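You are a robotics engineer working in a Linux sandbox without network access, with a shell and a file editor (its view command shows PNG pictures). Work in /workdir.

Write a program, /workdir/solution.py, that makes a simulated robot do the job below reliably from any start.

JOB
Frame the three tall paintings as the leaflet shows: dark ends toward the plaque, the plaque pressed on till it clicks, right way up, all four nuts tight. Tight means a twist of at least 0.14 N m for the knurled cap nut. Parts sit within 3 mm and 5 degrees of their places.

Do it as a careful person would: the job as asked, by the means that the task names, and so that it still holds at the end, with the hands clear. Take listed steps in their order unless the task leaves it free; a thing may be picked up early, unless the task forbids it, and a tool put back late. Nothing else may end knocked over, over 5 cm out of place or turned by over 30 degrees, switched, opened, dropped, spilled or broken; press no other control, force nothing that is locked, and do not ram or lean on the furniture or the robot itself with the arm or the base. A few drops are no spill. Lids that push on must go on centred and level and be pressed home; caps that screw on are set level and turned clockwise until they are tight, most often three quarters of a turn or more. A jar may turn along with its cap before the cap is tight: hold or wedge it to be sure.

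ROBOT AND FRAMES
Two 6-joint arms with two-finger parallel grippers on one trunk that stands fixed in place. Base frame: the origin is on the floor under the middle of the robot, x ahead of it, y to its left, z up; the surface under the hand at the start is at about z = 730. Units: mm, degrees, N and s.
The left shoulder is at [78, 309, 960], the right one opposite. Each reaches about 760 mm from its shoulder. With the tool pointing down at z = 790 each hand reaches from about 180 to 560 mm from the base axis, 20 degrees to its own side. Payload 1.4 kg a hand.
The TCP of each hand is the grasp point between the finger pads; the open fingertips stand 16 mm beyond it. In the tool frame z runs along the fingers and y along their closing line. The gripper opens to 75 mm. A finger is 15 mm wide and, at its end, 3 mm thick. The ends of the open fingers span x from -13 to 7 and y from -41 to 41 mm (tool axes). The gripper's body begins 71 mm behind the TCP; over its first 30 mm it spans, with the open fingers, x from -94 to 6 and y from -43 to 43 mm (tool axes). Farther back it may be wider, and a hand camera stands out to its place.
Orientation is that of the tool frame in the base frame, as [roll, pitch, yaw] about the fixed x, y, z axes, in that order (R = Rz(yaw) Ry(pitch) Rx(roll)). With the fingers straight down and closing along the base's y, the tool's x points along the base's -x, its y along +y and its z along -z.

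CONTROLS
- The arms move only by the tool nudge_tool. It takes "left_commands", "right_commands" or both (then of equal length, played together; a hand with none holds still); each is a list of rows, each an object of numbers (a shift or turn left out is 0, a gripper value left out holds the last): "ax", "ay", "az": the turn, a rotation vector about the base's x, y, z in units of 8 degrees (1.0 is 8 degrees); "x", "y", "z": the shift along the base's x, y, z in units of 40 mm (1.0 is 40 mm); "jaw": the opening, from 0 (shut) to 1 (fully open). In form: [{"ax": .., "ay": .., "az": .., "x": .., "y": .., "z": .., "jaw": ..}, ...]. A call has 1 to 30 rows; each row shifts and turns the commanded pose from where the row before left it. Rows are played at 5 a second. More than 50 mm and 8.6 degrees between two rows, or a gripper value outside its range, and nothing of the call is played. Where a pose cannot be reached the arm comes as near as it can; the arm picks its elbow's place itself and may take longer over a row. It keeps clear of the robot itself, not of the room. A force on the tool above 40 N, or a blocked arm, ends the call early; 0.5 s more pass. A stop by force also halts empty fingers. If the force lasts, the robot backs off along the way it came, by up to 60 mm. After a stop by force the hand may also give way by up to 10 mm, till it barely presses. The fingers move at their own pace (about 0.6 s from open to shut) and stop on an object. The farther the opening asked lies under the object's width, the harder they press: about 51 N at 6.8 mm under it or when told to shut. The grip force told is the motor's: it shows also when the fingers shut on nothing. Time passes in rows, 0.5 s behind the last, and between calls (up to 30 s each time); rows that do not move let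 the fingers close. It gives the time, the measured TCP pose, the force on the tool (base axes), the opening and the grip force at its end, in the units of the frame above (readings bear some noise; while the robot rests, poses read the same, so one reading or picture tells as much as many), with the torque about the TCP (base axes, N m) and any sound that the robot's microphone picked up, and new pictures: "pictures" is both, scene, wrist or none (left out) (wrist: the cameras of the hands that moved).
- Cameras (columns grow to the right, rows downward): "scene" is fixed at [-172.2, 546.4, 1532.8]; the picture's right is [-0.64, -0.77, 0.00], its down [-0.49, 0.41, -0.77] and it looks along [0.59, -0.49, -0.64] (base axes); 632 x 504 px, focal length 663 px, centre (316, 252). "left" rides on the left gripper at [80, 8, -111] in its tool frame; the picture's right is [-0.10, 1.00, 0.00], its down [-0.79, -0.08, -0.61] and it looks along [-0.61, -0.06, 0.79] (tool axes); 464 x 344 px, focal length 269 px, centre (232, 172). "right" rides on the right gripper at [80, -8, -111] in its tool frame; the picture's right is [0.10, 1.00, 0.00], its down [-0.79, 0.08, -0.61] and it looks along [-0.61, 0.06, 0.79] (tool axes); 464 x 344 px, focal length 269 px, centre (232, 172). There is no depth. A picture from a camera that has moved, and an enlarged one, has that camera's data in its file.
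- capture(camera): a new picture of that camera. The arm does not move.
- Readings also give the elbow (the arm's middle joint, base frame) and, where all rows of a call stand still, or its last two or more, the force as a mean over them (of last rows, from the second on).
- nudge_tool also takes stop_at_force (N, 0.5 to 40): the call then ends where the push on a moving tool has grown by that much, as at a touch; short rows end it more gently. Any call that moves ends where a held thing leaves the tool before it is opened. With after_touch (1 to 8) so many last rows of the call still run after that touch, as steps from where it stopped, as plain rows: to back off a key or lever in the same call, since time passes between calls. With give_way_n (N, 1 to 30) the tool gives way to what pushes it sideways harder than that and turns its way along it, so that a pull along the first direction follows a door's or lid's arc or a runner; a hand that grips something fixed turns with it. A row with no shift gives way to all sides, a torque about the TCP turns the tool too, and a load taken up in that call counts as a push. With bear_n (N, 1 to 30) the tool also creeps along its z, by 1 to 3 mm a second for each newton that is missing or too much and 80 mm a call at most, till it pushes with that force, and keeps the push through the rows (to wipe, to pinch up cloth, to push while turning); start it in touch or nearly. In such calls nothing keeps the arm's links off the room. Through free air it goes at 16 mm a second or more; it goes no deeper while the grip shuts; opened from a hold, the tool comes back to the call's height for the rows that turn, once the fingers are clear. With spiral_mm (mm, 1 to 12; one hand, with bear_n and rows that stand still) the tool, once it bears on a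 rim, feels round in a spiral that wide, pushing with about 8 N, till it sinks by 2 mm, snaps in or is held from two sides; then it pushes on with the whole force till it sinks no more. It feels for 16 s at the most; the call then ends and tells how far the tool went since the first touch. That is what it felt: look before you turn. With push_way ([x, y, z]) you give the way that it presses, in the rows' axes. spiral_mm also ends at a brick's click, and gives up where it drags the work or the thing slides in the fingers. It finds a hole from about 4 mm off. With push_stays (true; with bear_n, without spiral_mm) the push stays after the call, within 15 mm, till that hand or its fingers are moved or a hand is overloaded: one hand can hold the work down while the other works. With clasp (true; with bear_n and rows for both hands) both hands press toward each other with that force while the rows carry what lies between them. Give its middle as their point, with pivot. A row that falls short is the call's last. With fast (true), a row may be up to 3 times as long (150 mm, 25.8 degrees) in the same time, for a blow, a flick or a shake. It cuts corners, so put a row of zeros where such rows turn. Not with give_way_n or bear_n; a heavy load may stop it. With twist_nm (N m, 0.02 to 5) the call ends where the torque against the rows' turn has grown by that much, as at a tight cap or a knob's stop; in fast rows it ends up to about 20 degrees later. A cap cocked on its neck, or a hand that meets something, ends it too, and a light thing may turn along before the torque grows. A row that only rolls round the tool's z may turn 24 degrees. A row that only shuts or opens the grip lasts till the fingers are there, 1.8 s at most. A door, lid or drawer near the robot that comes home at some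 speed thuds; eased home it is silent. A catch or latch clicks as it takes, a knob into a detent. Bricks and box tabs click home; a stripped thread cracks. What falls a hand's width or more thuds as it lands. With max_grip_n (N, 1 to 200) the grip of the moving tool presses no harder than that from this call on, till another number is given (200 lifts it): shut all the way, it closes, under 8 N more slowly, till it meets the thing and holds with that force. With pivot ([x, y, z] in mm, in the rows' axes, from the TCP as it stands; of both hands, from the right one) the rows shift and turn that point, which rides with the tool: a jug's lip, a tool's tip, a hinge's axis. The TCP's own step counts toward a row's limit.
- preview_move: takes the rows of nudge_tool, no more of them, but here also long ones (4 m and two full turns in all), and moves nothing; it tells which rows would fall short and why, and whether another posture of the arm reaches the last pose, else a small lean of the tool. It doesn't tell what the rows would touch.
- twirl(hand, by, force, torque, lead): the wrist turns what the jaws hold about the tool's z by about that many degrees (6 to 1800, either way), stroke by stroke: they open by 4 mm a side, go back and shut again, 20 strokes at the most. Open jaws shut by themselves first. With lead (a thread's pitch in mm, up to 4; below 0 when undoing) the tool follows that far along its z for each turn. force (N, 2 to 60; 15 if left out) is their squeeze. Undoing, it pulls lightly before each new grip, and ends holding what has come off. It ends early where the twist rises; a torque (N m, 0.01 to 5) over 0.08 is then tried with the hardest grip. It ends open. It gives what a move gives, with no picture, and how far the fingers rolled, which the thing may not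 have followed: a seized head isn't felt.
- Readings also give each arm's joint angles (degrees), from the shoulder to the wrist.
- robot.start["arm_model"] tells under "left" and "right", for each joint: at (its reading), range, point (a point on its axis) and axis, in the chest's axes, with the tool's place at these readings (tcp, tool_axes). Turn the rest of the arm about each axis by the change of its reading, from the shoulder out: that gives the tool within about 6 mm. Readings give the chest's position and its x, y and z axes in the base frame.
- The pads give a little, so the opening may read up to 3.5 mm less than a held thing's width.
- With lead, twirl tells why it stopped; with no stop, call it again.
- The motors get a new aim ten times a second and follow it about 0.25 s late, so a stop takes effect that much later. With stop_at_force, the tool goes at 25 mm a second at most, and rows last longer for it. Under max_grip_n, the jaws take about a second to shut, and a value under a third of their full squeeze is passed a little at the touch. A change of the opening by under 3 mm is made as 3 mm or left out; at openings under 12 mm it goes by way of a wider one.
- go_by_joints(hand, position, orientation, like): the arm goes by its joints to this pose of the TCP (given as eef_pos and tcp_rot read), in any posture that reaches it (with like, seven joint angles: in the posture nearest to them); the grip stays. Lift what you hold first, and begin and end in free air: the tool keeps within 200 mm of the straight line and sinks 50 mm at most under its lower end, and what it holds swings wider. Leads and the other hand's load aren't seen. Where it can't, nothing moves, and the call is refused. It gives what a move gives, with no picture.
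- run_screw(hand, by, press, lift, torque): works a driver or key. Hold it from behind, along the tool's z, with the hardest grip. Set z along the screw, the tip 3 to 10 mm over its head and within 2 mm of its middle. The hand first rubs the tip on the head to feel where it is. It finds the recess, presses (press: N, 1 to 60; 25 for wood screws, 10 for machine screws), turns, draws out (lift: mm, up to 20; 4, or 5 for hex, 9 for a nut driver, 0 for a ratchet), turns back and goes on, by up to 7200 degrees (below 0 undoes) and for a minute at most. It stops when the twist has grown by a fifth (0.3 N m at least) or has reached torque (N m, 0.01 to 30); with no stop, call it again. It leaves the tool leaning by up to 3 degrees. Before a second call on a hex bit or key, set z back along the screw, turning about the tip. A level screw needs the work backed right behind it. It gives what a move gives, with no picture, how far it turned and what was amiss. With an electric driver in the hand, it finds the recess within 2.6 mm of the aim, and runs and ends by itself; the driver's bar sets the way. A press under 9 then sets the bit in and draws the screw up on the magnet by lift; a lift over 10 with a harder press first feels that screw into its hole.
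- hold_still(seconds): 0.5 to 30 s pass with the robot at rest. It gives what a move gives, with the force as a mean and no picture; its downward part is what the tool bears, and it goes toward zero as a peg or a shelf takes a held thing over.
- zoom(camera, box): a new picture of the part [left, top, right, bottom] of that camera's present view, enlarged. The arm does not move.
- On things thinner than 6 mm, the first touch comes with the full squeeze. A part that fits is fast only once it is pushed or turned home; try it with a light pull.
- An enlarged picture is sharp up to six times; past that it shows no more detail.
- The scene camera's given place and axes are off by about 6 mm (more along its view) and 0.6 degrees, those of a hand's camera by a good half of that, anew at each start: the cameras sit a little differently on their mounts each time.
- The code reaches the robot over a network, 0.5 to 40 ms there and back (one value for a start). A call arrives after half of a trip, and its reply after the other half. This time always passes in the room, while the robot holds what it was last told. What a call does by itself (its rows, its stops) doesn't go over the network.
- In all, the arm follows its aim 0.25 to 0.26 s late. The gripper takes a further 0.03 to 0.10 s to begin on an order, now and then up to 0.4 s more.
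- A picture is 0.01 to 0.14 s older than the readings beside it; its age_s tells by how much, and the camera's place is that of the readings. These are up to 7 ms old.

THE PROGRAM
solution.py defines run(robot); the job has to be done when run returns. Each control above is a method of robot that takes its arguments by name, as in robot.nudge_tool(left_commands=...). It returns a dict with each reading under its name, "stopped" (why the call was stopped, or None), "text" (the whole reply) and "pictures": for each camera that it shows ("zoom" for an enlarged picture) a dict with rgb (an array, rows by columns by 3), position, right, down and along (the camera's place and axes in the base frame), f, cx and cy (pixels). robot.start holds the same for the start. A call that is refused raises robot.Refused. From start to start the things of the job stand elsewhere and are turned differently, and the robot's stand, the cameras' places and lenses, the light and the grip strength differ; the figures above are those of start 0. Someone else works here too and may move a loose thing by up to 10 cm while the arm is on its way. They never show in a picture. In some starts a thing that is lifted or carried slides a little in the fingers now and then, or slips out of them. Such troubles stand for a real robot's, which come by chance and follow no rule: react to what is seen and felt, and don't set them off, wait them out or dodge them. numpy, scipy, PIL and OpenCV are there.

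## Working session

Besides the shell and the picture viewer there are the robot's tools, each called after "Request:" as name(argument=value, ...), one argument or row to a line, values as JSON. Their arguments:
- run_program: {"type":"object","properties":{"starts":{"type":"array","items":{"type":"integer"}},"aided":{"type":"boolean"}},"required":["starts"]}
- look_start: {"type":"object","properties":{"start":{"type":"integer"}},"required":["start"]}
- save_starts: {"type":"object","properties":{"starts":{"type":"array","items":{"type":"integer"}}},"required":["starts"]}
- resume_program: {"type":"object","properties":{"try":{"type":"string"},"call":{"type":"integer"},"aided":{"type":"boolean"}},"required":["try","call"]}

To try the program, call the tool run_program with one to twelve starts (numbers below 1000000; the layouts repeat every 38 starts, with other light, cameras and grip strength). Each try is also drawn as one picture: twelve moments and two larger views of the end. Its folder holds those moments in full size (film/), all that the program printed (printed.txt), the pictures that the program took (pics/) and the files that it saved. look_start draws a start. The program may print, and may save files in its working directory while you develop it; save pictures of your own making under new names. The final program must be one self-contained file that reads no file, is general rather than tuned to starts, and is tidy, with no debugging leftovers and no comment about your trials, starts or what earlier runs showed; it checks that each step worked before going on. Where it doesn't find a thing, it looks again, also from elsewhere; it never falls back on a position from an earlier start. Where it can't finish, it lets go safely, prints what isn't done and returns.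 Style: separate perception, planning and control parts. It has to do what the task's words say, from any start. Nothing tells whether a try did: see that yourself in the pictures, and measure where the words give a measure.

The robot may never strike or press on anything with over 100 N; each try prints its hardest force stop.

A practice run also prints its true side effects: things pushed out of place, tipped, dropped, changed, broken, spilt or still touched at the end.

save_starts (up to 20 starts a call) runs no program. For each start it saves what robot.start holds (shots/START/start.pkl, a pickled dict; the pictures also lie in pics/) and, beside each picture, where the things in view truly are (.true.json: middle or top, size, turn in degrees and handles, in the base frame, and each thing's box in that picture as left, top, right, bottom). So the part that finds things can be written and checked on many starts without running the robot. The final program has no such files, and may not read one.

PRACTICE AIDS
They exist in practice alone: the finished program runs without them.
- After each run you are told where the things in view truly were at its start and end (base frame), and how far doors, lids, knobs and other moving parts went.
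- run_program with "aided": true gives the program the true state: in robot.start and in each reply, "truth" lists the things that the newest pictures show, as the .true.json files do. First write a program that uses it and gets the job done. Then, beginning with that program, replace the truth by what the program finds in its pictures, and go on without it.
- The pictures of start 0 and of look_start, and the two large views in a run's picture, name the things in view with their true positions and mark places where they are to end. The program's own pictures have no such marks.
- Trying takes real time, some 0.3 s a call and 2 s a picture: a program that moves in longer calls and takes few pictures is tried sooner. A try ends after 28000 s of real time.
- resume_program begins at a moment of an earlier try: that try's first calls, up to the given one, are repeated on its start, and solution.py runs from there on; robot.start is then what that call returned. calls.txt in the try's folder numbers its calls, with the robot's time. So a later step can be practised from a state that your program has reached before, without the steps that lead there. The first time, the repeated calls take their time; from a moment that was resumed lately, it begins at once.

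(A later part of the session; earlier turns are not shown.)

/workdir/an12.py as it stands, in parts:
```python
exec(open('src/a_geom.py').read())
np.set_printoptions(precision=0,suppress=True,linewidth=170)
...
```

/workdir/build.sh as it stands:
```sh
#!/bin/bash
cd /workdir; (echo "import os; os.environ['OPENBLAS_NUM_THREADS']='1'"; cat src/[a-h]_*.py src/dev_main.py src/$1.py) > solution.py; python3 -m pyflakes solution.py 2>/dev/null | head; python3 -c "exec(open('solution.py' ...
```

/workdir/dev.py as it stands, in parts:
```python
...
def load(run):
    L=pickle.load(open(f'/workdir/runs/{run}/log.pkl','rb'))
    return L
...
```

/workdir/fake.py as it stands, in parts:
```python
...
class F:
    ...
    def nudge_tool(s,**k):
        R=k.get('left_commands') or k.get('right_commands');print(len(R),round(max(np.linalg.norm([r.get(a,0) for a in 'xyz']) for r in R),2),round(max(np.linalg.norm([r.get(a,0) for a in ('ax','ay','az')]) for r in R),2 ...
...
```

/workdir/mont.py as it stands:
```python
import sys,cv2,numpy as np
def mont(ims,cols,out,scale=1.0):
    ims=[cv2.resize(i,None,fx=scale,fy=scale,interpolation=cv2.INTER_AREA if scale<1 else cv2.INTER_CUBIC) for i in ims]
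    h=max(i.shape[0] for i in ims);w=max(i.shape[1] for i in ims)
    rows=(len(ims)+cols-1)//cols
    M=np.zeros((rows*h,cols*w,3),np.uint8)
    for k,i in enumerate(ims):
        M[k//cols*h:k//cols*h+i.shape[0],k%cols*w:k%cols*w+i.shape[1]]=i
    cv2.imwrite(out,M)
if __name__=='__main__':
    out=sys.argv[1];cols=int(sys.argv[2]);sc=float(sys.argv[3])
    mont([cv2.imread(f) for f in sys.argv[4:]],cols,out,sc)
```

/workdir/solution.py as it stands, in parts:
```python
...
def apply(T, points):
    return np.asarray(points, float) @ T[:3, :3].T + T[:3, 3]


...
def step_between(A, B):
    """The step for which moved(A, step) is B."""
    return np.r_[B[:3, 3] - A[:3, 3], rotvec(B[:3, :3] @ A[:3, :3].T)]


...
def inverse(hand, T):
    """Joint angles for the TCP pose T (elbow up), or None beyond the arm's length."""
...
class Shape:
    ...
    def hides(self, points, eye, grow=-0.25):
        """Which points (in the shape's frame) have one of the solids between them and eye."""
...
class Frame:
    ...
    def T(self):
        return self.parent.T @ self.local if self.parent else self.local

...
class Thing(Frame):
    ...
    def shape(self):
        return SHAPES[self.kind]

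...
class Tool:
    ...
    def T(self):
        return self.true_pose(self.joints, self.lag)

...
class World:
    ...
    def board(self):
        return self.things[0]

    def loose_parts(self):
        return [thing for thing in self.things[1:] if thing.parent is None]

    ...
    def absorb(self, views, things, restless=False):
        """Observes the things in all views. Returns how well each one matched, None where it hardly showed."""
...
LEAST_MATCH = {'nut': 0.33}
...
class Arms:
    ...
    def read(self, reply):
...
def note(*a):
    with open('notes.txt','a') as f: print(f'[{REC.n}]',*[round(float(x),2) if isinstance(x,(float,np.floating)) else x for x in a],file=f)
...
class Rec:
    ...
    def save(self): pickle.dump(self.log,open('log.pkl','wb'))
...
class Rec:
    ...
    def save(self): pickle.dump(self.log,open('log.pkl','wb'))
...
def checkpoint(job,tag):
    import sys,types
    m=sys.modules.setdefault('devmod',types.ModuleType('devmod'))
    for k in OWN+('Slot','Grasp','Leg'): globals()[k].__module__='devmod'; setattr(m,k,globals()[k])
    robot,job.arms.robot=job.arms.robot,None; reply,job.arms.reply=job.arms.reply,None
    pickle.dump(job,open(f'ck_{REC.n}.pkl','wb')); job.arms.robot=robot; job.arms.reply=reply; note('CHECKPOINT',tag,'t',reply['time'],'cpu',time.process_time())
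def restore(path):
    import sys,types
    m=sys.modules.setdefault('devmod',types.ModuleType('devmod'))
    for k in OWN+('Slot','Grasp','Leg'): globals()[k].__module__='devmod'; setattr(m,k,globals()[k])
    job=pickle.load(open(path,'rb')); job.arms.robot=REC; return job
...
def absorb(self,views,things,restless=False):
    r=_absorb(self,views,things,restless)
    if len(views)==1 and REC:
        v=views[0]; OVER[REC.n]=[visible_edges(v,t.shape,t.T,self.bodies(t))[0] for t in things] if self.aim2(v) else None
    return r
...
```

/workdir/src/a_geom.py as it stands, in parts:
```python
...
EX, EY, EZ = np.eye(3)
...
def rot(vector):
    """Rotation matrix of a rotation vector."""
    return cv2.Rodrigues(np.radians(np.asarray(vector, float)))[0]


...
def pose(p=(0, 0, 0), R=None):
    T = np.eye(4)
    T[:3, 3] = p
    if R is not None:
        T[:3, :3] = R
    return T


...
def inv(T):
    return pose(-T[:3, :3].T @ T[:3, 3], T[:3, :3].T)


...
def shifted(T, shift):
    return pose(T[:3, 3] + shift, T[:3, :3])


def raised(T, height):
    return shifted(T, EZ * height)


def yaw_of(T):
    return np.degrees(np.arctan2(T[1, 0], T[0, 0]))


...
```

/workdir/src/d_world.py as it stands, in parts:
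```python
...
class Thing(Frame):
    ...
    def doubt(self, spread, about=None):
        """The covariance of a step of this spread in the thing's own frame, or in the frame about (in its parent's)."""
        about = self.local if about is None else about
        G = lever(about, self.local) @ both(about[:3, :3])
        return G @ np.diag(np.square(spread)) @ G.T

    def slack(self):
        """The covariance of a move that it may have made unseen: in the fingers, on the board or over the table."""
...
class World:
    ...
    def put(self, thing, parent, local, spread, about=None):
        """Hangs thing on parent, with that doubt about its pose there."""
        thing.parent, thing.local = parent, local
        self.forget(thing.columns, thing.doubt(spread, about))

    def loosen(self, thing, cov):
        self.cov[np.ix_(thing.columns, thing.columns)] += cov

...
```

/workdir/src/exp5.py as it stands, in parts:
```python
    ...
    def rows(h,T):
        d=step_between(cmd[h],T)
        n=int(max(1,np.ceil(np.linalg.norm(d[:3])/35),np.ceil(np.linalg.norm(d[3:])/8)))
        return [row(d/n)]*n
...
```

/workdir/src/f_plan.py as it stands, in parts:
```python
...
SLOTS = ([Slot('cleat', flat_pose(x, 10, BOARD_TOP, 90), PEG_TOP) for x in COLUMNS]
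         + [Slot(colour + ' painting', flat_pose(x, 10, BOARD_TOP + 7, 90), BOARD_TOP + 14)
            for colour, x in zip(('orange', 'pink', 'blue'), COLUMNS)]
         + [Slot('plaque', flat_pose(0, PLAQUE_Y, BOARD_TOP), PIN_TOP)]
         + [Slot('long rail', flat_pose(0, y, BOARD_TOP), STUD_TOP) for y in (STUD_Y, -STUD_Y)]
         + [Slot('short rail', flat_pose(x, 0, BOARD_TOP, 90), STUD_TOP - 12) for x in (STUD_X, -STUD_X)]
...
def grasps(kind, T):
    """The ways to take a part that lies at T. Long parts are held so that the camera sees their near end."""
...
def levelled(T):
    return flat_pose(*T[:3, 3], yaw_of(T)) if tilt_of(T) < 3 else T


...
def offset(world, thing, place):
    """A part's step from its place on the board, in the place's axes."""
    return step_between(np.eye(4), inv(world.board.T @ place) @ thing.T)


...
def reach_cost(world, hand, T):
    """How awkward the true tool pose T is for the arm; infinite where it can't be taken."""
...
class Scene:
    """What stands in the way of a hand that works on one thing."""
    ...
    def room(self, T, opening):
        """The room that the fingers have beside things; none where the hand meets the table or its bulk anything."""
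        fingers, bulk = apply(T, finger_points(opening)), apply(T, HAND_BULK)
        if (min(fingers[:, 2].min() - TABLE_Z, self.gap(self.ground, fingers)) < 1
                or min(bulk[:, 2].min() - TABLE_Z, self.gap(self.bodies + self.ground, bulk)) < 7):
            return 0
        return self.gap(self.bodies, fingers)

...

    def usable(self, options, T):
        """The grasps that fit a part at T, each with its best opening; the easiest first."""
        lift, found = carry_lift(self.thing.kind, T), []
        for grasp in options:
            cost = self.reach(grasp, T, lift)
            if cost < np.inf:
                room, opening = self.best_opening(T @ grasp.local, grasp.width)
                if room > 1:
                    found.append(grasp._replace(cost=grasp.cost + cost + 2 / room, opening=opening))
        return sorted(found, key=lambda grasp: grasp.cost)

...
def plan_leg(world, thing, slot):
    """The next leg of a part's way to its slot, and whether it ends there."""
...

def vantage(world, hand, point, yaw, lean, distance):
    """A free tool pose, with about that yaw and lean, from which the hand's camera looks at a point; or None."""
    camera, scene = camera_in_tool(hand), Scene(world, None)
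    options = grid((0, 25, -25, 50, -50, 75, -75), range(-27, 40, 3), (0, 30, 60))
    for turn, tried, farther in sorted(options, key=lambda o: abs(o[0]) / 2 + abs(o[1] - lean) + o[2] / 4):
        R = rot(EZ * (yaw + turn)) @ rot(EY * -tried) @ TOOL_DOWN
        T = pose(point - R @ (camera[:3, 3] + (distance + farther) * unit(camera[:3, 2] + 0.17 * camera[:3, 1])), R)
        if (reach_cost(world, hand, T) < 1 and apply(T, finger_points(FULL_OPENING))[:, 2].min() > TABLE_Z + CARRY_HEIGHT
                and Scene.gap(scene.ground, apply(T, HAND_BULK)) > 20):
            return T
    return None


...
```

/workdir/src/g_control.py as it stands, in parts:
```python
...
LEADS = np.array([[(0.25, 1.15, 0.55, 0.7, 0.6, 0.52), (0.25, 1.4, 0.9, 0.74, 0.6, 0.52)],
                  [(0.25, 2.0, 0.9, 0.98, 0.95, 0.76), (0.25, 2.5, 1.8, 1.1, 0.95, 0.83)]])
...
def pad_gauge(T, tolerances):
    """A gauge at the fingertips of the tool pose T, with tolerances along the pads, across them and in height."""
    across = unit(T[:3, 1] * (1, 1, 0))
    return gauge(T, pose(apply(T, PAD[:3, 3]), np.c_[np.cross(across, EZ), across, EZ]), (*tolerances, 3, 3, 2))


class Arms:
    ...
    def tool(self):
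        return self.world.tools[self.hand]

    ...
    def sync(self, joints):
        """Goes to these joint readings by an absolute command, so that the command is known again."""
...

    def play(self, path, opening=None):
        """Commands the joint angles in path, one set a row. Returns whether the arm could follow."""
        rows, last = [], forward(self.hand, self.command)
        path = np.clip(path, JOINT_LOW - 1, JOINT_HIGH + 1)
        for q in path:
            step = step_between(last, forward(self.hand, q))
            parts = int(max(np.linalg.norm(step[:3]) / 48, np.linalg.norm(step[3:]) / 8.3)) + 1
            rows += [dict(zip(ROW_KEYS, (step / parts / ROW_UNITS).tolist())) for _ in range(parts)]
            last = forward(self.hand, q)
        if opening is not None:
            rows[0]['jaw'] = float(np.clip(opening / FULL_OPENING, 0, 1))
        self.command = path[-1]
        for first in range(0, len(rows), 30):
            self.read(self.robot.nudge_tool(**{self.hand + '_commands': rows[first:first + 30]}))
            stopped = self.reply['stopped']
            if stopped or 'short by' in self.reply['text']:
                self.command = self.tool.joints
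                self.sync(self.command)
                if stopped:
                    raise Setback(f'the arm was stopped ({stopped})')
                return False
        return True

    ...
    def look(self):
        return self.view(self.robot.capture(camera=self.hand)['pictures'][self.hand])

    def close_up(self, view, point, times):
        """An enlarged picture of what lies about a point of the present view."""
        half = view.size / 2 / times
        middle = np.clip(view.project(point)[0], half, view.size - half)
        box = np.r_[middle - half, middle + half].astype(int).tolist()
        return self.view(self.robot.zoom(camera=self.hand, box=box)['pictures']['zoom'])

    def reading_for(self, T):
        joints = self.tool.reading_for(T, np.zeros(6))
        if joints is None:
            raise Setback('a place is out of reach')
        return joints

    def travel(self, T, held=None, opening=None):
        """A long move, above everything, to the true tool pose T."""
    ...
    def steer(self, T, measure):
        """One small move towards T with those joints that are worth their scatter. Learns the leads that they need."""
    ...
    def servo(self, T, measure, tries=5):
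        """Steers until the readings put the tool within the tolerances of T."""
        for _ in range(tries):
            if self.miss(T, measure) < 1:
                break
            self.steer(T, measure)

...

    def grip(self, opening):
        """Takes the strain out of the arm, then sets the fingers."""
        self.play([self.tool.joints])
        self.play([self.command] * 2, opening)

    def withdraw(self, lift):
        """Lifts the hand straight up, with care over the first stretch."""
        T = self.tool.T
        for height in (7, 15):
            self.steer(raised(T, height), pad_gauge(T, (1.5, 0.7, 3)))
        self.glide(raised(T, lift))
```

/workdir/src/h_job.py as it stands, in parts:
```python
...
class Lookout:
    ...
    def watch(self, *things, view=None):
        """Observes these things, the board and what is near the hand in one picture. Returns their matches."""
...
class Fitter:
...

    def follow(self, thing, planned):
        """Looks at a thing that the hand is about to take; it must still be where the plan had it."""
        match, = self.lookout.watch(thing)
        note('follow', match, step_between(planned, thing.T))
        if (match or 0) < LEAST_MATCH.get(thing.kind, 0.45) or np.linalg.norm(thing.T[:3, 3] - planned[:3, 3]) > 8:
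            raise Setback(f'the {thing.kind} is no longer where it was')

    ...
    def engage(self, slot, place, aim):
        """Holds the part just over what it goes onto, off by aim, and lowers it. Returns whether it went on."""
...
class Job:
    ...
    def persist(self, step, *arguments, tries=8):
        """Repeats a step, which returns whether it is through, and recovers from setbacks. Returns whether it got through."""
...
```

View /workdir/runs/020_start12/film.png

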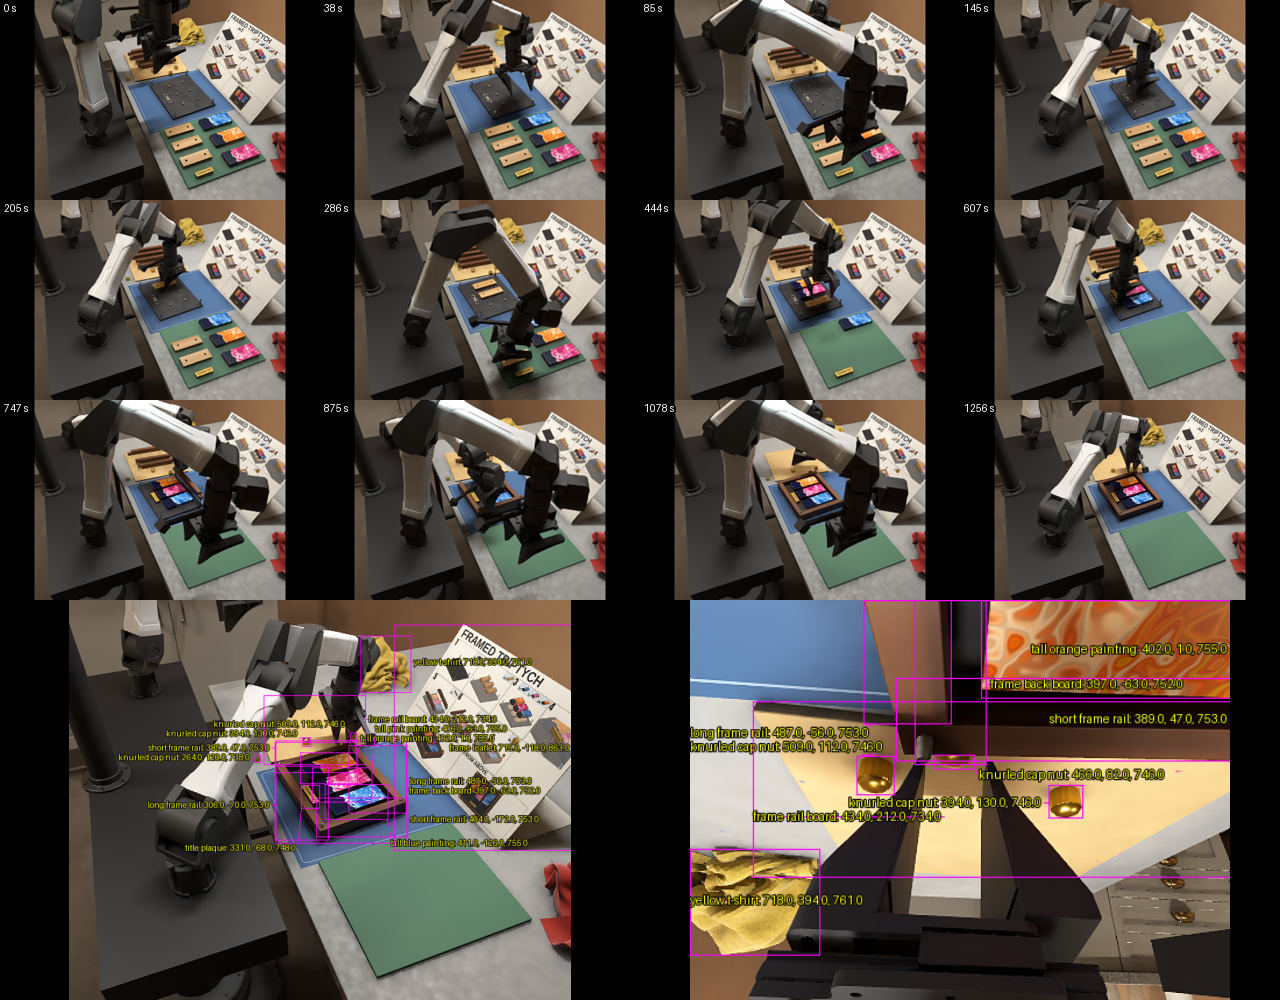

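```bash
cd /workdir && grep -v steer runs/020_start12/notes.txt | awk -F'[][]' '$2>=447 && $2<=547' | cut -c1-140; grep -v steer runs/020_start12/notes.txt | awk -F'[][]' '$2>=760 && $2<=846' | cut -c1-140; cat pv.py
```

```text
[447] !! zoom None ['2.49 times; it has an f, cx and cy of its own']
[447] examine plaque [ 339.16 -406.44  742.51] 0.59 0.63 0.61 0.65 1.42 [ 341.15 -406.9   732.99]
[447] reads -0.37
[447] ===== plaque right True 1.46 74.0 0
[451] follow 0.72 [-0.09  0.72  0.31  0.06 -0.05  0.24]
[453] follow 0.62 [-0.21  0.76  0.52  0.35 -0.01  0.05]
[456] follow 0.63 [-0.22  0.78  0.57  0.61 -0.    0.07]
[459] follow 0.64 [-0.3   0.74  0.58  0.91 -0.    0.11]
[461] grip -0.8
[465] lifted 0.66 None  [ 0.04  0.31 -1.75 -0.14]
[469] over 0.83 0.77 [ 3.76  0.1  50.43 -0.3  -0.32  0.25] [ 0.2   0.04 -1.57 -0.19]
[471] near 0.67 0.79 [ 2.16  2.11 18.14  0.01 -0.22 -0.04] [ 0.13 -0.06 -1.82 -0.22]
[476] align 0.69 0.85 [-1.46  2.56 11.32 -0.02  0.3  -1.29] [ 0.08 -0.05 -1.95 -0.22]
[478] land 0.7 0.81 [ 0.66 -0.96  4.23 -0.75 -0.31 -1.28] [ 0.09 -0.1  -2.13 -0.22]
[481] sink 0.71 0.81 [ 0.67 -0.81  4.26 -0.48 -0.29 -0.98] [ 0.07 -0.12 -2.35 -0.22]
[481] RETRY
[486] align 0.73 0.86 [-1.53  1.91 10.63  0.35  0.65 -0.02] [ 0.07 -0.13 -2.38 -0.22]
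[488] land 0.72 0.82 [ 0.51 -1.3   4.8  -0.62  0.15  0.02] [ 0.17 -0.2  -2.27 -0.22]
[490] land 0.72 0.82 [ 0.4  -1.42  4.87 -0.82  0.06 -0.02] [ 0.29 -0.27 -2.07 -0.22]
[490] RETRY
[492] align 0.7 0.83 [-0.12  3.07 11.28  0.64  0.21  0.38] [ 0.21 -0.3  -2.3  -0.22]
[495] align 0.72 0.84 [-0.99  2.48 11.35  0.56  0.5   0.37] [ 0.15 -0.27 -2.4  -0.22]
[497] land 0.71 0.81 [ 1.19 -0.94  4.82 -0.21 -0.06  0.39] [ 0.09 -0.27 -2.6  -0.22]
[499] land 0.73 0.81 [ 1.11 -0.86  4.82  0.06 -0.1   0.39] [ 0.01 -0.25 -2.88 -0.23]
[499] RETRY
[502] align 0.71 0.85 [-1.93  1.    9.83  0.41  0.63 -0.6 ] [ 0.06 -0.26 -2.75 -0.22]
[504] land 0.73 0.83 [-0.36 -1.72  4.85 -0.67  0.15 -0.63] [ 0.21 -0.29 -2.38 -0.22]
[506] land 0.75 0.83 [-0.31 -1.76  4.89 -0.79  0.2  -0.6 ] [ 0.25 -0.33 -2.32 -0.22]
[506] RETRY
[508] align 0.72 0.86 [-0.48  1.83 10.75  0.31  0.62  1.03] [ 0.22 -0.34 -2.38 -0.21]
[510] land 0.68 0.81 [ 1.41 -1.4   4.95 -0.67  0.02  1.04] [ 0.3  -0.38 -2.25 -0.21]
[512] land 0.73 0.82 [ 1.34 -1.53  5.   -0.74 -0.04  0.83] [ 0.34 -0.41 -2.18 -0.2 ]
[512] RETRY
[516] align 0.7 0.85 [-2.11  2.11 11.46  0.33  0.48 -1.45] [ 0.3  -0.42 -2.29 -0.19]
[521] align 0.72 0.84 [-2.35  2.68 11.29  0.55  0.57 -0.95] [ 0.25 -0.43 -2.42 -0.18]
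[523] land 0.77 0.82 [-0.08 -0.69  4.62 -0.06  0.02 -0.96] [ 0.1  -0.41 -2.9  -0.18]
[525] land 0.77 0.81 [-0.19 -0.59  4.48  0.2  -0.21 -1.23] [ 0.06 -0.4  -3.02 -0.17]
[525] RETRY
[530] align 0.74 0.85 [-0.96  2.69 10.52  1.    0.26 -0.82] [ 0.1  -0.37 -2.87 -0.16]
[532] land 0.8 0.83 [ 0.91 -0.35  4.26  0.38 -0.37 -0.84] [ 0.03 -0.36 -3.05 -0.16]
[534] sink 0.73 0.83 [ 0.18  1.29  0.46  0.64 -0.07 -0.36] [-0.04 -0.2  -3.14 -0.17]
[537] !! nudge_tool None ['heard: snap']
[547] seated? 0.79 0.8 0.35 [ 0.04 -0.02 -0.25  0.02  0.09 -0.27]
[547] CHECKPOINT plaque t 685.6 cpu 39.18
[760] grip -1.0
[764] lifted 0.9 0.73  [-1.39  0.05 -1.69  0.3 ]
[768] over 0.76 0.66 [-0.21 -4.   49.68 -0.23 -0.09  0.14] [-1.52 -0.1  -1.9   0.27]
[770] near 0.71 0.69 [-1.8  -2.46 31.15 -0.32 -0.16  0.13] [-1.53 -0.19 -1.97  0.27]
[775] align 0.67 0.71 [-1.22  0.25 25.25  0.09 -0.56  0.27] [-1.56 -0.43 -2.08  0.25]
[780] align 0.7 0.68 [-0.87  0.62 25.24  0.08 -0.62 -0.08] [-1.56 -0.5  -2.1   0.22]
[782] land 0.73 0.74 [ 0.28 -0.76 18.54 -0.29 -0.96 -0.04] [-1.58 -0.49 -2.13  0.21]
[784] land 0.75 0.76 [ 0.14 -0.99 11.12 -0.35 -1.05 -0.03] [-1.57 -0.45 -2.12  0.19]
[787] sink 0.75 0.72 [ 0.09 -0.52  8.16 -0.15 -1.92 -0.08] [-1.09  0.49 -0.94  0.17]
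[787] RETRY
[789] near 0.7 0.69 [ 0.71 -0.35 32.15  0.01 -0.51 -0.05] [-0.98  0.59 -0.76  0.15]
[794] align 0.71 0.74 [-0.37  0.39 25.79 -0.07 -0.53 -0.  ] [-0.88  0.72 -0.6   0.14]
[799] align 0.7 0.75 [-0.53  2.27 25.64  0.24 -0.7  -0.23] [-0.75  0.86 -0.45  0.13]
[801] align 0.69 0.68 [-1.36  1.05 25.68 -0.03 -0.45  0.05] [-0.71  0.88 -0.4   0.13]
[803] land 0.75 0.65 [ 0.44 -0.93 17.07 -0.66 -1.22  0.04] [-0.68  0.95 -0.36  0.12]
[805] sink 0.69 0.72 [-0.1  -0.59  4.33  0.15 -0.24  0.06] [-0.66  0.88 -0.36  0.1 ]
[807] sink 0.74 0.69 [-0.92 -0.6   0.43  0.02 -0.13  0.1 ] [-0.6   0.85 -0.32  0.09]
[818]    jumped orange painting 0.67 0.79 [ 0.16 -0.49  0.91 -2.69 -0.21 -0.71]
[818] seated? 0.71 0.72 1.12 [-0.58 -0.45  0.51  0.23  0.07  0.1 ]
[818] CHECKPOINT short rail t 1020.5 cpu 51.86
[823] !! zoom None ['2.49 times; it has an f, cx and cy of its own']
[828] !! zoom None ['2.49 times; it has an f, cx and cy of its own']
[828] examine nut [465.86  85.33 746.  ] 1.45 0.59 0.53 0.49 0.5 3.65 [465.61  85.54 737.76]
[828] ===== nut right True 3.63 27.0 -24
[837] follow 0.5 [ 0.2   0.05 -0.1  -0.1   0.02  0.  ]
[839] follow 0.66 [ 0.17 -0.04 -0.13 -0.1   0.04  0.  ]
[845] follow None [ 0.26 -0.04 -0.16 -0.05  0.03  0.  ]
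[845] SETBACK the nut is no longer where it was
import sys,pickle,cv2,numpy as np
from mont import mont
run=sys.argv[1];L=pickle.load(open(f'/workdir/runs/{run}/log.pkl','rb'));ims=[]
for a in sys.argv[2:]:
    n=int(a)
    while not L[n][2].get('pictures'):n+=1
    for c,p in L[n][2]['pictures'].items():
        im=cv2.imdecode(np.frombuffer(p['png'],np.uint8),1)[...,::-1].copy();im=(255*(im/255.)**.75).astype(np.uint8);cv2.putText(im,str(n),(5,18),0,.6,(0,255,255),2);ims.append(im)
mont(ims,min(3,len(ims)),'/workdir/v/a.png',1.0 if len(ims)>2 else 1.5)
```

```bash
cd /workdir && python3 - <<'E'
p='src/h_job.py';s=open(p).read()
s=s.replace('''    def follow(self, thing, planned):
        """Looks at a thing that the hand is about to take; it must still be where the plan had it."""
        match, = self.lookout.watch(thing)
        note('follow', match, step_between(planned, thing.T))
        if (match or 0) < LEAST_MATCH.get(thing.kind, 0.45) or np.linalg.norm(thing.T[:3, 3] - planned[:3, 3]) > 8:
''','''    def follow(self, thing, planned):
        """Looks at a thing that the hand is about to take; if it shows, it must still be where the plan had it."""
        match, = self.lookout.watch(thing)
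        note('follow', match, step_between(planned, thing.T))
        if match is not None and match < LEAST_MATCH.get(thing.kind, 0.45) or np.linalg.norm(thing.T[:3, 3] - planned[:3, 3]) > 8:
''')
open(p,'w').write(s)
p='src/f_plan.py';s=open(p).read()
s=s.replace('''    def usable(self, options, T):''','''    def blind(self, grasp, T):
        """The share of a part at T that other things hide from the camera of the hand that takes it."""
        eye, points = (T @ grasp.local @ self.world.cameras[grasp.hand].local)[:3, 3], apply(T, self.thing.shape.points[::7])
        return np.any([shape.hides(apply(back, points), apply(back, eye)) for shape, back in self.bodies], axis=0).mean()

    def usable(self, options, T):''')
s=s.replace("found.append(grasp._replace(cost=grasp.cost + cost + 2 / room, opening=opening))","found.append(grasp._replace(cost=grasp.cost + cost + 2 / room + 2 * self.blind(grasp, T), opening=opening))")
open(p,'w').write(s)
E
cat > src/exp14.py <<'E'
def nut_trial(self, slot, place, aim):
    arms,world,thing=self.arms,self.world,self.held
    for k in range(3):
        if self.engage(slot, place, aim): break
    checkpoint(JOB,'nut landed')
    raise KeyboardInterrupt
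Fitter.nut_trial=nut_trial
LEANS=(0,)
def run(robot):
    global REC,JOB
    REC=Rec(robot,818)
    try:
        JOB=job=restore('/workdir/runs/020_start12/ck_818.pkl')
        for slot in SLOTS[11:]:
            if not job.persist(job.fill,slot,tries=3): note('GAVE UP'); break
    except BaseException: note(traceback.format_exc())
    REC.save()
E
./build.sh exp14; cat > /tmp/t.py <<'E'
import os,sys
exec(open('/workdir/solution.py').read())
job=restore('/workdir/runs/020_start12/ck_818.pkl');W=job.world
for slot in SLOTS[11:]:
    print((W.board.T@slot.local)[:3,3])
    for t in W.loose_parts():
        t0=time.time();leg,final=plan_leg(W,t,slot)
        print('  ',t.middle,leg and (leg.grasp.hand,round(leg.cost,2),leg.goal[:3,3],inverse(leg.grasp.hand,leg.goal@leg.grasp.local)),final,round(time.time()-t0,1))
E
python3 /tmp/t.py
```

```text
[ 496.84 -162.84  763.95]
   [261.91 120.93 738.08] ('right', np.float64(1.02), array([ 496.84, -162.84,  763.95]), array([22.73, 52.4 , 74.29, 53.28,  0.04, 82.33])) True 0.2
   [392.87 132.6  746.26] ('left', np.float64(1.87), array([330., 120., 738.]), array([-26.34,  32.43, 118.85,  28.72,  -0.  ,  76.34])) False 0.9
   [465.54  85.12 745.96] ('left', np.float64(2.54), array([330., 104., 738.]), array([-29.63,  35.7 , 112.81,  31.49,  -0.  ,  59.63])) False 1.5
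   [508.55 117.43 746.34] ('left', np.float64(2.18), array([330., 104., 738.]), array([-29.63,  35.7 , 112.81,  31.49,  -0.  ,  59.63])) False 1.0
[298.14  40.43 764.07]
   [261.91 120.93 738.08] ('left', np.float64(0.98), array([298.14,  40.43, 764.07]), array([-48.29,  39.07,  98.98,  41.97,   0.04,  -6.65])) True 0.1
   [392.87 132.6  746.26] ('left', np.float64(0.98), array([298.14,  40.43, 764.07]), array([-48.29,  39.07,  98.98,  41.97,   0.04,  -6.65])) True 0.1
   [465.54  85.12 745.96] ('left', np.float64(1.44), array([298.14,  40.43, 764.07]), array([-48.29,  39.07,  98.98,  41.97,   0.04,  -6.65])) True 0.1
   [508.55 117.43 746.34] ('left', np.float64(0.98), array([298.14,  40.43, 764.07]), array([-48.29,  39.07,  98.98,  41.97,   0.04,  -6.65])) True 0.1
[477.44  56.3  764.12]
   [261.91 120.93 738.08] ('left', np.float64(1.44), array([477.44,  56.3 , 764.12]), array([-25.22,  57.25,  64.96,  57.79,   0.05,  90.28])) True 0.1
   [392.87 132.6  746.26] ('left', np.float64(1.44), array([477.44,  56.3 , 764.12]), array([-25.22,  57.25,  64.96,  57.79,   0.05,  90.28])) True 0.1
   [465.54  85.12 745.96] ('left', np.float64(1.9), array([477.44,  56.3 , 764.12]), array([-25.22,  57.25,  64.96,  57.79,   0.05,  90.28])) True 0.1
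   [508.55 117.43 746.34] ('left', np.float64(1.44), array([477.44,  56.3 , 764.12]), array([-25.22,  57.25,  64.96,  57.79,   0.05,  90.28])) True 0.1
[ 317.54 -178.71  763.9 ]
   [261.91 120.93 738.08] ('right', np.float64(0.93), array([ 317.54, -178.71,  763.9 ]), array([ 25.18,  27.56, 118.98,  33.43,   0.04,  -0.12])) True 0.1
   [392.87 132.6  746.26] ('left', np.float64(1.78), array([330., 120., 738.]), array([-26.34,  32.43, 118.85,  28.72,  -0.  ,  76.34])) False 0.8
   [465.54  85.12 745.96] ('left', np.float64(2.45), array([330., 104., 738.]), array([-29.63,  35.7 , 112.81,  31.49,  -0.  ,  59.63])) False 1.5
   [508.55 117.43 746.34] ('left', np.float64(2.09), array([330., 104., 738.]), array([-29.63,  35.7 , 112.81,  31.49,  -0.  ,  59.63])) False 1.1
```

```bash
cd /workdir && sed -i 's/SLOTS\[11:\]/SLOTS[12:]/' src/exp14.py && ./build.sh exp14
```

```text
(no output)
```

Request:
resume_program(
  try="020_start12",
  call=818,
)

```text
start 12: the program ran to its end; ended at 1071 s after 40 calls; force stops 0; side effects: fr nut0 is still touched; picture: runs/021_start12/film.png
truly, at the start (base frame, mm): frame back board middle [449.0, -76.0, 752.0], turned -86.0 degrees; mounting cleat middle [352.0, -268.0, 745.0], turned -90.0 degrees; tall orange painting middle [500.0, -360.0, 746.0], turned -90.0 degrees; mounting cleat middle [352.0, -334.0, 745.0], turned -90.0 degrees; tall pink painting middle [500.0, -442.0, 746.0], turned -90.0 degrees; mounting cleat middle [352.0, -400.0, 745.0], turned -90.0 degrees; tall blue painting middle [500.0, -278.0, 746.0], turned -90.0 degrees; long frame rail middle [440.0, 317.0, 750.0], turned -3.0 degrees; short frame rail middle [434.0, 222.0, 750.0], turned -3.0 degrees; long frame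 rail middle [437.0, 269.0, 750.0], turned -3.0 degrees; short frame rail middle [432.0, 174.0, 750.0], turned -3.0 degrees; title plaque middle [352.0, -458.0, 745.0], turned 0.0 degrees; knurled cap nut middle [264.0, 120.0, 738.0], turned -90.0 degrees; knurled cap nut middle [394.0, 130.0, 746.0], turned -66.0 degrees; knurled cap nut middle [466.0, 82.0, 746.0], turned 172.0 degrees; knurled cap nut middle [509.0, 112.0, 746.0], turned -93.0 degrees
truly, at the end (base frame, mm): frame back board middle [396.0, -63.0, 752.0], turned -86.0 degrees; tall orange painting middle [401.0, 2.0, 755.0], turned -87.0 degrees; tall pink painting middle [406.0, -63.0, 755.0], turned -86.0 degrees; tall blue painting middle [411.0, -126.0, 755.0], turned -85.0 degrees; long frame rail middle [306.0, -69.0, 753.0], turned -86.0 degrees; short frame rail middle [389.0, 47.0, 753.0], turned 4.0 degrees; long frame rail middle [486.0, -56.0, 753.0], turned -86.0 degrees; short frame rail middle [404.0, -172.0, 753.0], turned 4.0 degrees; title plaque middle [331.0, -68.0, 748.0], turned -86.0 degrees; knurled cap nut middle [299.0, 40.0, 779.0], turned -53.0 degrees; knurled cap nut middle [394.0, 130.0, 746.0], turned -66.0 degrees; knurled cap nut middle [466.0, 82.0, 746.0], turned 172.0 degrees; knurled cap nut middle [509.0, 112.0, 746.0], turned -93.0 degrees; frame rail board middle [434.0, 212.0, 734.0], turned -93.0 degrees; canvas board middle [430.0, -360.0, 734.0], turned -90.0 degrees; red tea towel middle [677.0, -515.0, 748.0], its own corners [[714.0, -479.0, 731.0], [626.0, -446.0, 754.0], [590.0, -487.0, 733.0], [682.0, -644.0, 731.0]], 33% lying open
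```

```bash
cd /workdir && grep -v steer runs/021_start12/notes.txt | cut -c1-140 | head -30; tail -3 runs/021_start12/calls.txt | cut -c1-200; cat > pv.py <<'E'
import sys,pickle,cv2,numpy as np,os
from mont import mont
run=sys.argv[1];L=pickle.load(open(f'/workdir/runs/{run}/log.pkl','rb'));ims=[]
O=pickle.load(open(f'/workdir/runs/{run}/over.pkl','rb')) if os.path.exists(f'/workdir/runs/{run}/over.pkl') else {}
crop=os.environ.get('CROP');crop=eval(crop) if crop else None;Z=float(os.environ.get('Z',1))
for a in sys.argv[2:]:
    n=int(a.rstrip('o'))
    while not L[n][2].get('pictures'):n-=1
    for c,p in L[n][2]['pictures'].items():
        im=cv2.imdecode(np.frombuffer(p['png'],np.uint8),1)[...,::-1].copy();im=(255*(im/255.)**.75).astype(np.uint8)
        im=cv2.resize(im,None,fx=Z,fy=Z,interpolation=cv2.INTER_CUBIC)
        if a.endswith('o'):
            for k,uv in enumerate(O.get(n) or []):
                for u in uv: cv2.circle(im,tuple(((u+.5)*Z-.5).round().astype(int)),1 if Z>1.9 else 0,[(0,255,0),(0,255,255),(255,0,255),(255,255,0)][k%4],-1)
        if crop: im=im[int(crop[1]*Z):int(crop[3]*Z),int(crop[0]*Z):int(crop[2]*Z)].copy()
        cv2.putText(im,str(n),(5,18),0,.6,(0,255,255),2);ims.append(im)
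mont(ims,min(int(os.environ.get('N',3)),len(ims)),'/workdir/v/a.png',1.0)
E
```

```text
[823] !! zoom None ['2.49 times; it has an f, cx and cy of its own']
[828] !! zoom None ['2.49 times; it has an f, cx and cy of its own']
[828] examine nut [261.88 121.05 738.14] 0.66 0.55 0.62 0.46 0.45 2.68 [261.78 120.83 730.66]
[828] ===== nut left True 0.98 33.0 0
[833] follow 0.65 [-0.   -0.15  0.05  0.1  -0.11  0.  ]
[835] follow 0.54 [-0.08 -0.23  0.08  0.22 -0.14  0.01]
[837] follow 0.54 [-0.06 -0.27  0.06  0.34 -0.1   0.01]
[841] follow 0.53 [ 0.05 -0.2  -0.    0.52 -0.08  0.02]
[843] grip -1.4
[847] lifted 0.59 0.82  [0.31 1.   0.97 0.  ]
[851] over 0.56 0.76 [ 2.01 -0.98 26.9   0.48 -0.03 -0.  ] [0.33 0.96 1.14 0.  ]
[853] near 0.58 0.77 [ 1.75 -0.53 21.35  0.1  -0.08  0.02] [0.34 0.93 1.25 0.  ]
[856] align 0.51 0.83 [ 0.07 -2.43 13.63  0.1   0.21  1.39] [ 0.36  0.89  1.38 -0.  ]
[858] land 0.56 0.84 [-0.25 -0.54  6.05  1.09  0.33  1.39] [ 0.43  0.87  1.62 -0.  ]
[858] CHECKPOINT nut landed t 1070.6 cpu 3.18
[858] Traceback (most recent call last):
  File "solution.py", line 1982, in run
    if not job.persist(job.fill,slot,tries=3): note('GAVE UP'); break
           ~~~~~~~~~~~^^^^^^^^^^^^^^^^^^^^^^^
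  File "solution.py", line 1825, in persist
    if step(*arguments):
       ~~~~^^^^^^^^^^^^
  File "solution.py", line 1886, in fill
    place = self.fitter.fit(slot, leg.goal)
  File "solution.py", line 1795, in fit
    return self.nut_trial(slot, place, aim)
           ~~~~~~~~~~~~~~^^^^^^^^^^^^^^^^^^
  File "solution.py", line 1973, in nut_trial
    raise KeyboardInterrupt
KeyboardInterrupt
856 1068.9 s capture
857 1070.6 s nudge_tool
858 1070.7 s capture
```

```bash
cd /workdir && cat > src/exp15.py <<'E'
def run(robot):
    global REC,JOB
    REC=Rec(robot,858)
    try:
        JOB=job=restore('/workdir/runs/021_start12/ck_858.pkl');arms=job.arms;W=job.world;nut=job.fitter.held;place=job.fitter.place
        for k in range(4):
            r=REC.twirl(hand='left',by=360,force=15,torque=0.2,lead=1.0)
            note('t',r['time'],r['left_opening'],r['left_joint angles'],r['left_moment'])
            arms.command=arms.tool.joints;arms.read(r);arms.command=arms.tool.joints;arms.read(r)
            if k==0: W.put(nut,W.board,raised(place,5),(.5,.5,2,1,1,.1))
            else: W.loosen(nut,nut.doubt((.2,.2,2,1,1,0)))
            W.loosen(W.board,W.board.slack()*.1)
            note(*job.lookout.watch(nut,W.board),offset(W,nut,place),'tool',(inv(W.board.T@place)@arms.tool.T)[:3,3],'board',W.board.T[:3,3],yaw_of(W.board.T))
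            v=arms.look();arms.close_up(v,nut.middle,4)
    except BaseException: note(traceback.format_exc())
    REC.save()
E
./build.sh exp15
```

```text
(no output)
```

Request:
resume_program(
  try="021_start12",
  call=858,
)

```text
start 12: the program ran to its end; ended at 1257 s after 16 calls; force stops 0; side effects: fr nut0 is still touched; picture: runs/022_start12/film.png
truly, at the start (base frame, mm): frame back board middle [449.0, -76.0, 752.0], turned -86.0 degrees; mounting cleat middle [352.0, -268.0, 745.0], turned -90.0 degrees; tall orange painting middle [500.0, -360.0, 746.0], turned -90.0 degrees; mounting cleat middle [352.0, -334.0, 745.0], turned -90.0 degrees; tall pink painting middle [500.0, -442.0, 746.0], turned -90.0 degrees; mounting cleat middle [352.0, -400.0, 745.0], turned -90.0 degrees; tall blue painting middle [500.0, -278.0, 746.0], turned -90.0 degrees; long frame rail middle [440.0, 317.0, 750.0], turned -3.0 degrees; short frame rail middle [434.0, 222.0, 750.0], turned -3.0 degrees; long frame rail middle [437.0, 269.0, 750.0], turned -3.0 degrees; short frame rail middle [432.0, 174.0, 750.0], turned -3.0 degrees; title plaque middle [352.0, -458.0, 745.0], turned 0.0 degrees; knurled cap nut middle [264.0, 120.0, 738.0], turned -90.0 degrees; knurled cap nut middle [394.0, 130.0, 746.0], turned -66.0 degrees; knurled cap nut middle [466.0, 82.0, 746.0], turned 172.0 degrees; knurled cap nut middle [509.0, 112.0, 746.0], turned -93.0 degrees
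truly, at the end (base frame, mm): frame back board middle [397.0, -65.0, 752.0], turned -85.0 degrees; tall orange painting middle [401.0, 0.0, 755.0], turned -86.0 degrees; tall pink painting middle [406.0, -64.0, 755.0], turned -85.0 degrees; tall blue painting middle [412.0, -127.0, 755.0], turned -84.0 degrees; long frame rail middle [307.0, -73.0, 753.0], turned -85.0 degrees; short frame rail middle [388.0, 45.0, 753.0], turned 5.0 degrees; long frame rail middle [486.0, -57.0, 753.0], turned -85.0 degrees; short frame rail middle [406.0, -174.0, 753.0], turned 5.0 degrees; title plaque middle [331.0, -71.0, 748.0], turned -86.0 degrees; knurled cap nut middle [297.0, 37.0, 779.0], turned -151.0 degrees; knurled cap nut middle [394.0, 130.0, 746.0], turned -66.0 degrees; knurled cap nut middle [466.0, 82.0, 746.0], turned 172.0 degrees; knurled cap nut middle [509.0, 112.0, 746.0], turned -93.0 degrees; frame rail board middle [434.0, 212.0, 734.0], turned -93.0 degrees; canvas board middle [430.0, -360.0, 734.0], turned -90.0 degrees; frame leaflet middle [715.0, -118.0, 863.0], turned -89.0 degrees
```

```bash
cd /workdir && cat runs/022_start12/notes.txt | grep -v zoom| cut -c1-330 | head -30; python3 pv.py 022_start12 860 862 866 870 872 874
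```

```text
[859] !! twirl the arm has no room for the strokes ['fingers rolled: 93.0', 'strokes: 5', 'stopped: the arm has no room for the strokes']
[859] t 1099.2 17.8 [55.8, 28.5, 0.0, 115.9, 35.8, 90.7, -117.0] [-0.01, 0.05, 0.1]
[860]    jumped long rail 0.78 0.91 [-2.19  0.1   1.07 -1.18  0.06 -0.42]
[860]    jumped short rail 0.63 0.82 [ 0.17  0.66 -2.13  0.55 -0.15 -0.98]
[860] 0.6 None [ 0.21  0.55  6.74 -0.16 -0.02  0.  ] tool [-1.69  1.93 17.75] board [398.53 -61.28 730.01] -84.26
[863] !! twirl None ['fingers rolled: 2.0', 'strokes: 2']
[863] t 1158.4 75.0 [56.2, 28.6, 0.0, 116.1, 35.3, 92.7, -116.8] [0.06, 0.07, 0.03]
[864] 0.52 None [ 0.33  0.79  6.44 -0.42  0.01 -0.  ] tool [ 4.05  2.01 18.37] board [398.13 -62.71 730.01] -84.03
[867] !! twirl None ['fingers rolled: 3.0', 'strokes: 3']
[867] t 1226.5 74.8 [55.9, 30.5, 0.0, 112.8, 38.6, 93.9, -116.8] [0.02, -0.04, 0.02]
[868] 0.55 None [ 0.3   0.8   6.31 -0.5  -0.05 -0.  ] tool [11.03 -1.04 20.04] board [397.59 -64.64 730.01] -83.92
[871] !! twirl the arm has no room for the strokes ['fingers rolled: 3.0', 'strokes: 3', 'stopped: the arm has no room for the strokes']
[871] t 1256.9 17.8 [56.0, 31.0, 0.0, 111.8, 39.3, 93.0, -117.0] [-0.22, 0.08, 0.02]
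[872]    jumped plaque 0.52 0.7 [-1.33 -1.82 -4.62  0.85 -4.53 -0.53]
[872] 0.57 None [ 0.32  0.78  6.52 -0.59  0.09 -0.  ] tool [ 7.42 -3.53 19.41] board [397.92 -64.13 730.01] -83.7
```

View /workdir/v/a.png

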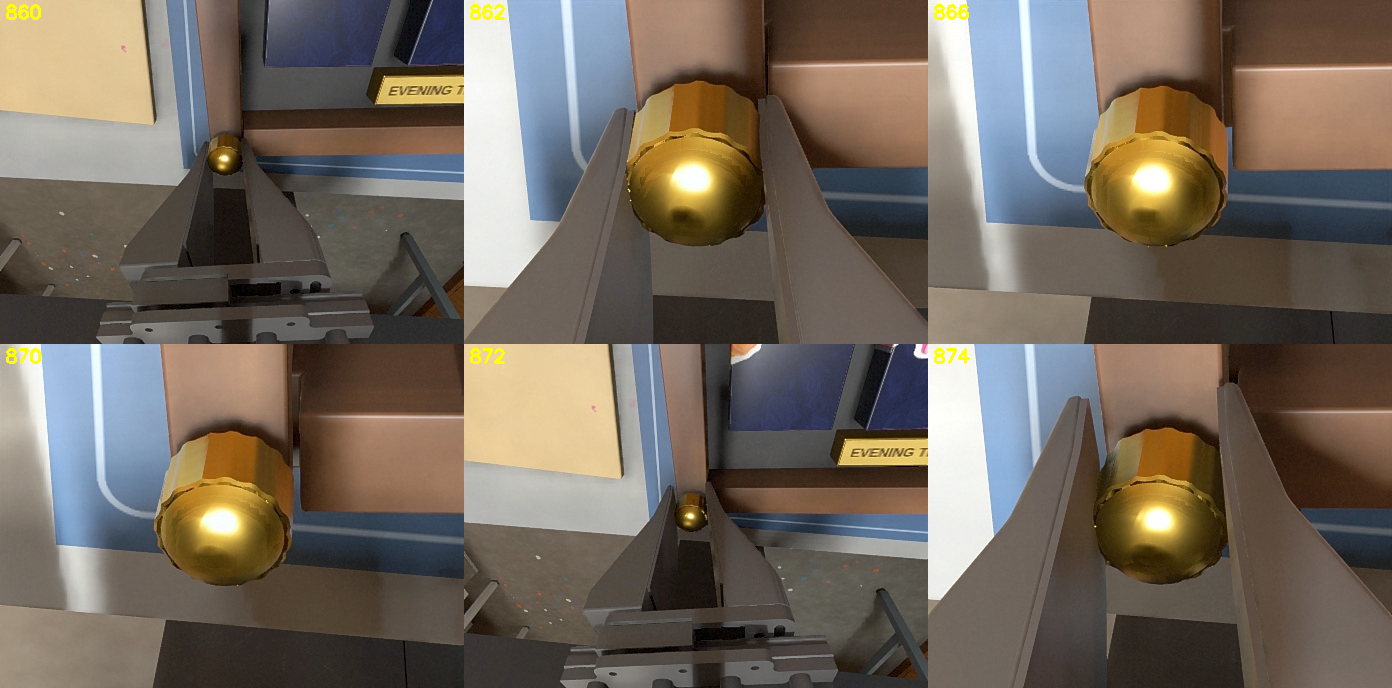

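```bash
cd /workdir
python3 - <<'E'
p='src/a_geom.py';s=open(p).read()
s=s.replace('''def yaw_of(T):''','''def swung(T, centre, turn):
    """T turned about the upright line through centre."""
    return pose(centre, rot(EZ * turn)) @ shifted(T, -centre)


def yaw_of(T):''')
open(p,'w').write(s)
p='src/g_control.py';s=open(p).read()
s=s.replace("    def play(self, path, opening=None):","    def play(self, path, opening=None, **options):")
s=s.replace("self.robot.nudge_tool(**{self.hand + '_commands': rows[first:first + 30]})","self.robot.nudge_tool(**{self.hand + '_commands': rows[first:first + 30]}, **options)")
s=s.replace('''    def grip(self, opening):
        """Takes the strain out of the arm, then sets the fingers."""
        self.play([self.tool.joints])
        self.play([self.command] * 2, opening)
''','''    def swivel(self, T, centre, turn, rise=0.0, pace=7.0):
        """Moves as the true tool pose T does when it turns about the upright line through centre and rises."""
        count = int(abs(turn) / pace) + 1
        path = np.array([self.reading_for(raised(swung(T, centre, turn * k), rise * k)) for k in np.linspace(0, 1, count + 1)])
        rate = np.gradient(path, axis=0) * count / abs(turn)
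        self.play(path + np.where(rate > 0, *LEADS[0]) * np.clip(rate / 0.02, -1, 1))

    def grip(self, opening, squeeze=200):
        """Takes the strain out of the arm, then sets the fingers."""
        self.play([self.tool.joints])
        self.play([self.command] * 2, opening, max_grip_n=squeeze)
''')
open(p,'w').write(s)
p='src/f_plan.py';s=open(p).read()
s=s.replace('''def vantage(''','''def free_turn(scene, hand, T, centre, opening):
    """How far the true tool pose T can turn clockwise about the upright line through centre."""
    for turn in range(0, 210, 10):
        there = swung(T, centre, -turn)
        if reach_cost(scene.world, hand, there) > 1.2 or scene.room(raised(there, 2), opening) < 1:
            break
    return turn - 10


def plan_stroke(world, nut):
    """The grasp from which a nut on its stud can be turned best, and by how much; or None."""
    scene, T, options = Scene(world, nut), levelled(nut.T), []
    for grasp in grasps('nut', T):
        if reach_cost(world, grasp.hand, T @ grasp.local) < 1.2 < reach_cost(world, grasp.hand, swung(T @ grasp.local, T[:3, 3], 20)):
            turn = free_turn(scene, grasp.hand, T @ grasp.local, T[:3, 3], grasp.width + 16)
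            options += [(grasp.cost - turn / 40, grasp._replace(opening=grasp.width + 16), turn)] * (turn >= 30)
    return min(options, key=lambda option: option[0])[1:] if options else None


def vantage(''')
open(p,'w').write(s)
E
cat > src/exp15.py <<'E'
def run(robot):
    global REC,JOB
    REC=Rec(robot,858)
    try:
        JOB=job=restore('/workdir/runs/021_start12/ck_858.pkl');arms=job.arms;W=job.world;nut=job.fitter.held;place=job.fitter.place;F=job.fitter
        def report(tag):
            W.loosen(nut,nut.doubt((.1,.1,.5,.3,.3,0)));W.loosen(W.board,W.board.slack()*.02)
            v=arms.look();m=job.lookout.watch(nut,W.board,view=v);W.absorb([arms.close_up(v,nut.middle,3)],[nut])
            note(tag,*m,offset(W,nut,place)[:5],'tool',(inv(nut.T)@arms.tool.T)[:3,3],'board',W.board.T[:2,3],yaw_of(W.board.T))
        def stroke(turn):
            T,c=arms.tool.T,(W.board.T@place)[:3,3];n=int(turn/50)+1;out=[]
            for k in range(n):
                arms.swivel(raised(swung(T,c,-turn*k/n),-turn*k/n/360),c,-turn/n,-turn/n/360)
                out.append(arms.tool.lag[5])
            note('stroke',turn,np.array(out),arms.tool.lag,arms.reply['left_moment'],arms.opening,arms.reply['left_gripper_force'])
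        arms.play([arms.command]*2,0,max_grip_n=20)
        turn=free_turn(Scene(W,nut),'left',arms.tool.T,nut.T[:3,3],20)
        stroke(turn);arms.grip(35);W.put(nut,W.board,raised(place,6),(.5,.5,2,1,1,.1));F.held=None
        report('first');arms.withdraw(25)
        grasp,turn=plan_stroke(W,nut);note(grasp.hand,turn,grasp.local[2,0])
        goal=lambda h: raised(W.board.T@pose(nut.local[:3,3],place[:3,:3]),h)@grasp.local
        arms.travel(goal(25))
        for k in range(8):
            report('before')
            arms.servo(goal(1.5),pad_gauge(goal(0),(1.5,2,1.5)))
            arms.grip(0,20)
            stroke(turn)
            arms.grip(35);report('after')
            T=arms.tool.T;arms.steer(raised(T,6),pad_gauge(T,(2,2,3)))
            arms.swivel(swung(goal(7),nut.T[:3,3],-turn),nut.T[:3,3],turn)
            arms.sync(arms.command)
            checkpoint(job,'stroke');pickle.dump((grasp.local,turn),open('g.pkl','wb'))
    except BaseException: note(traceback.format_exc())
    REC.save()
E
./build.sh exp15; cat > /tmp/t.py <<'E'
exec(open('/workdir/solution.py').read())
job=restore('/workdir/runs/021_start12/ck_858.pkl');W=job.world;nut=job.fitter.held
print(free_turn(Scene(W,nut),'left',job.arms.tool.T,nut.T[:3,3],20))
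for slot in SLOTS[11:]:
    W.put(nut,W.board,raised(slot.local,3),(1,)*6);t0=time.time()
    g,turn=plan_stroke(W,nut);print(nut.middle,g.hand,turn,np.degrees(np.arcsin(g.local[2,0])),inverse(g.hand,nut.T@g.local),time.time()-t0)
E
python3 /tmp/t.py
```

```text
110
[ 497.25 -162.18  774.95] right 190 0.0 [ 22.7   48.94  80.08  50.95   0.04 102.48] 0.3105771541595459
[298.11  40.65 775.07] left 190 0.0 [-40.76  28.87 115.82  35.32   0.04 105.95] 0.5583741664886475
[477.37  56.92 775.12] left 190 -8.0 [-28.23  56.84  63.81  59.84   8.03  93.44] 0.3883786201477051
[ 317.99 -178.45  774.9 ] right 190 -8.0 [ 28.59  18.98 129.92  32.     7.98  96.66] 0.38724756240844727
```

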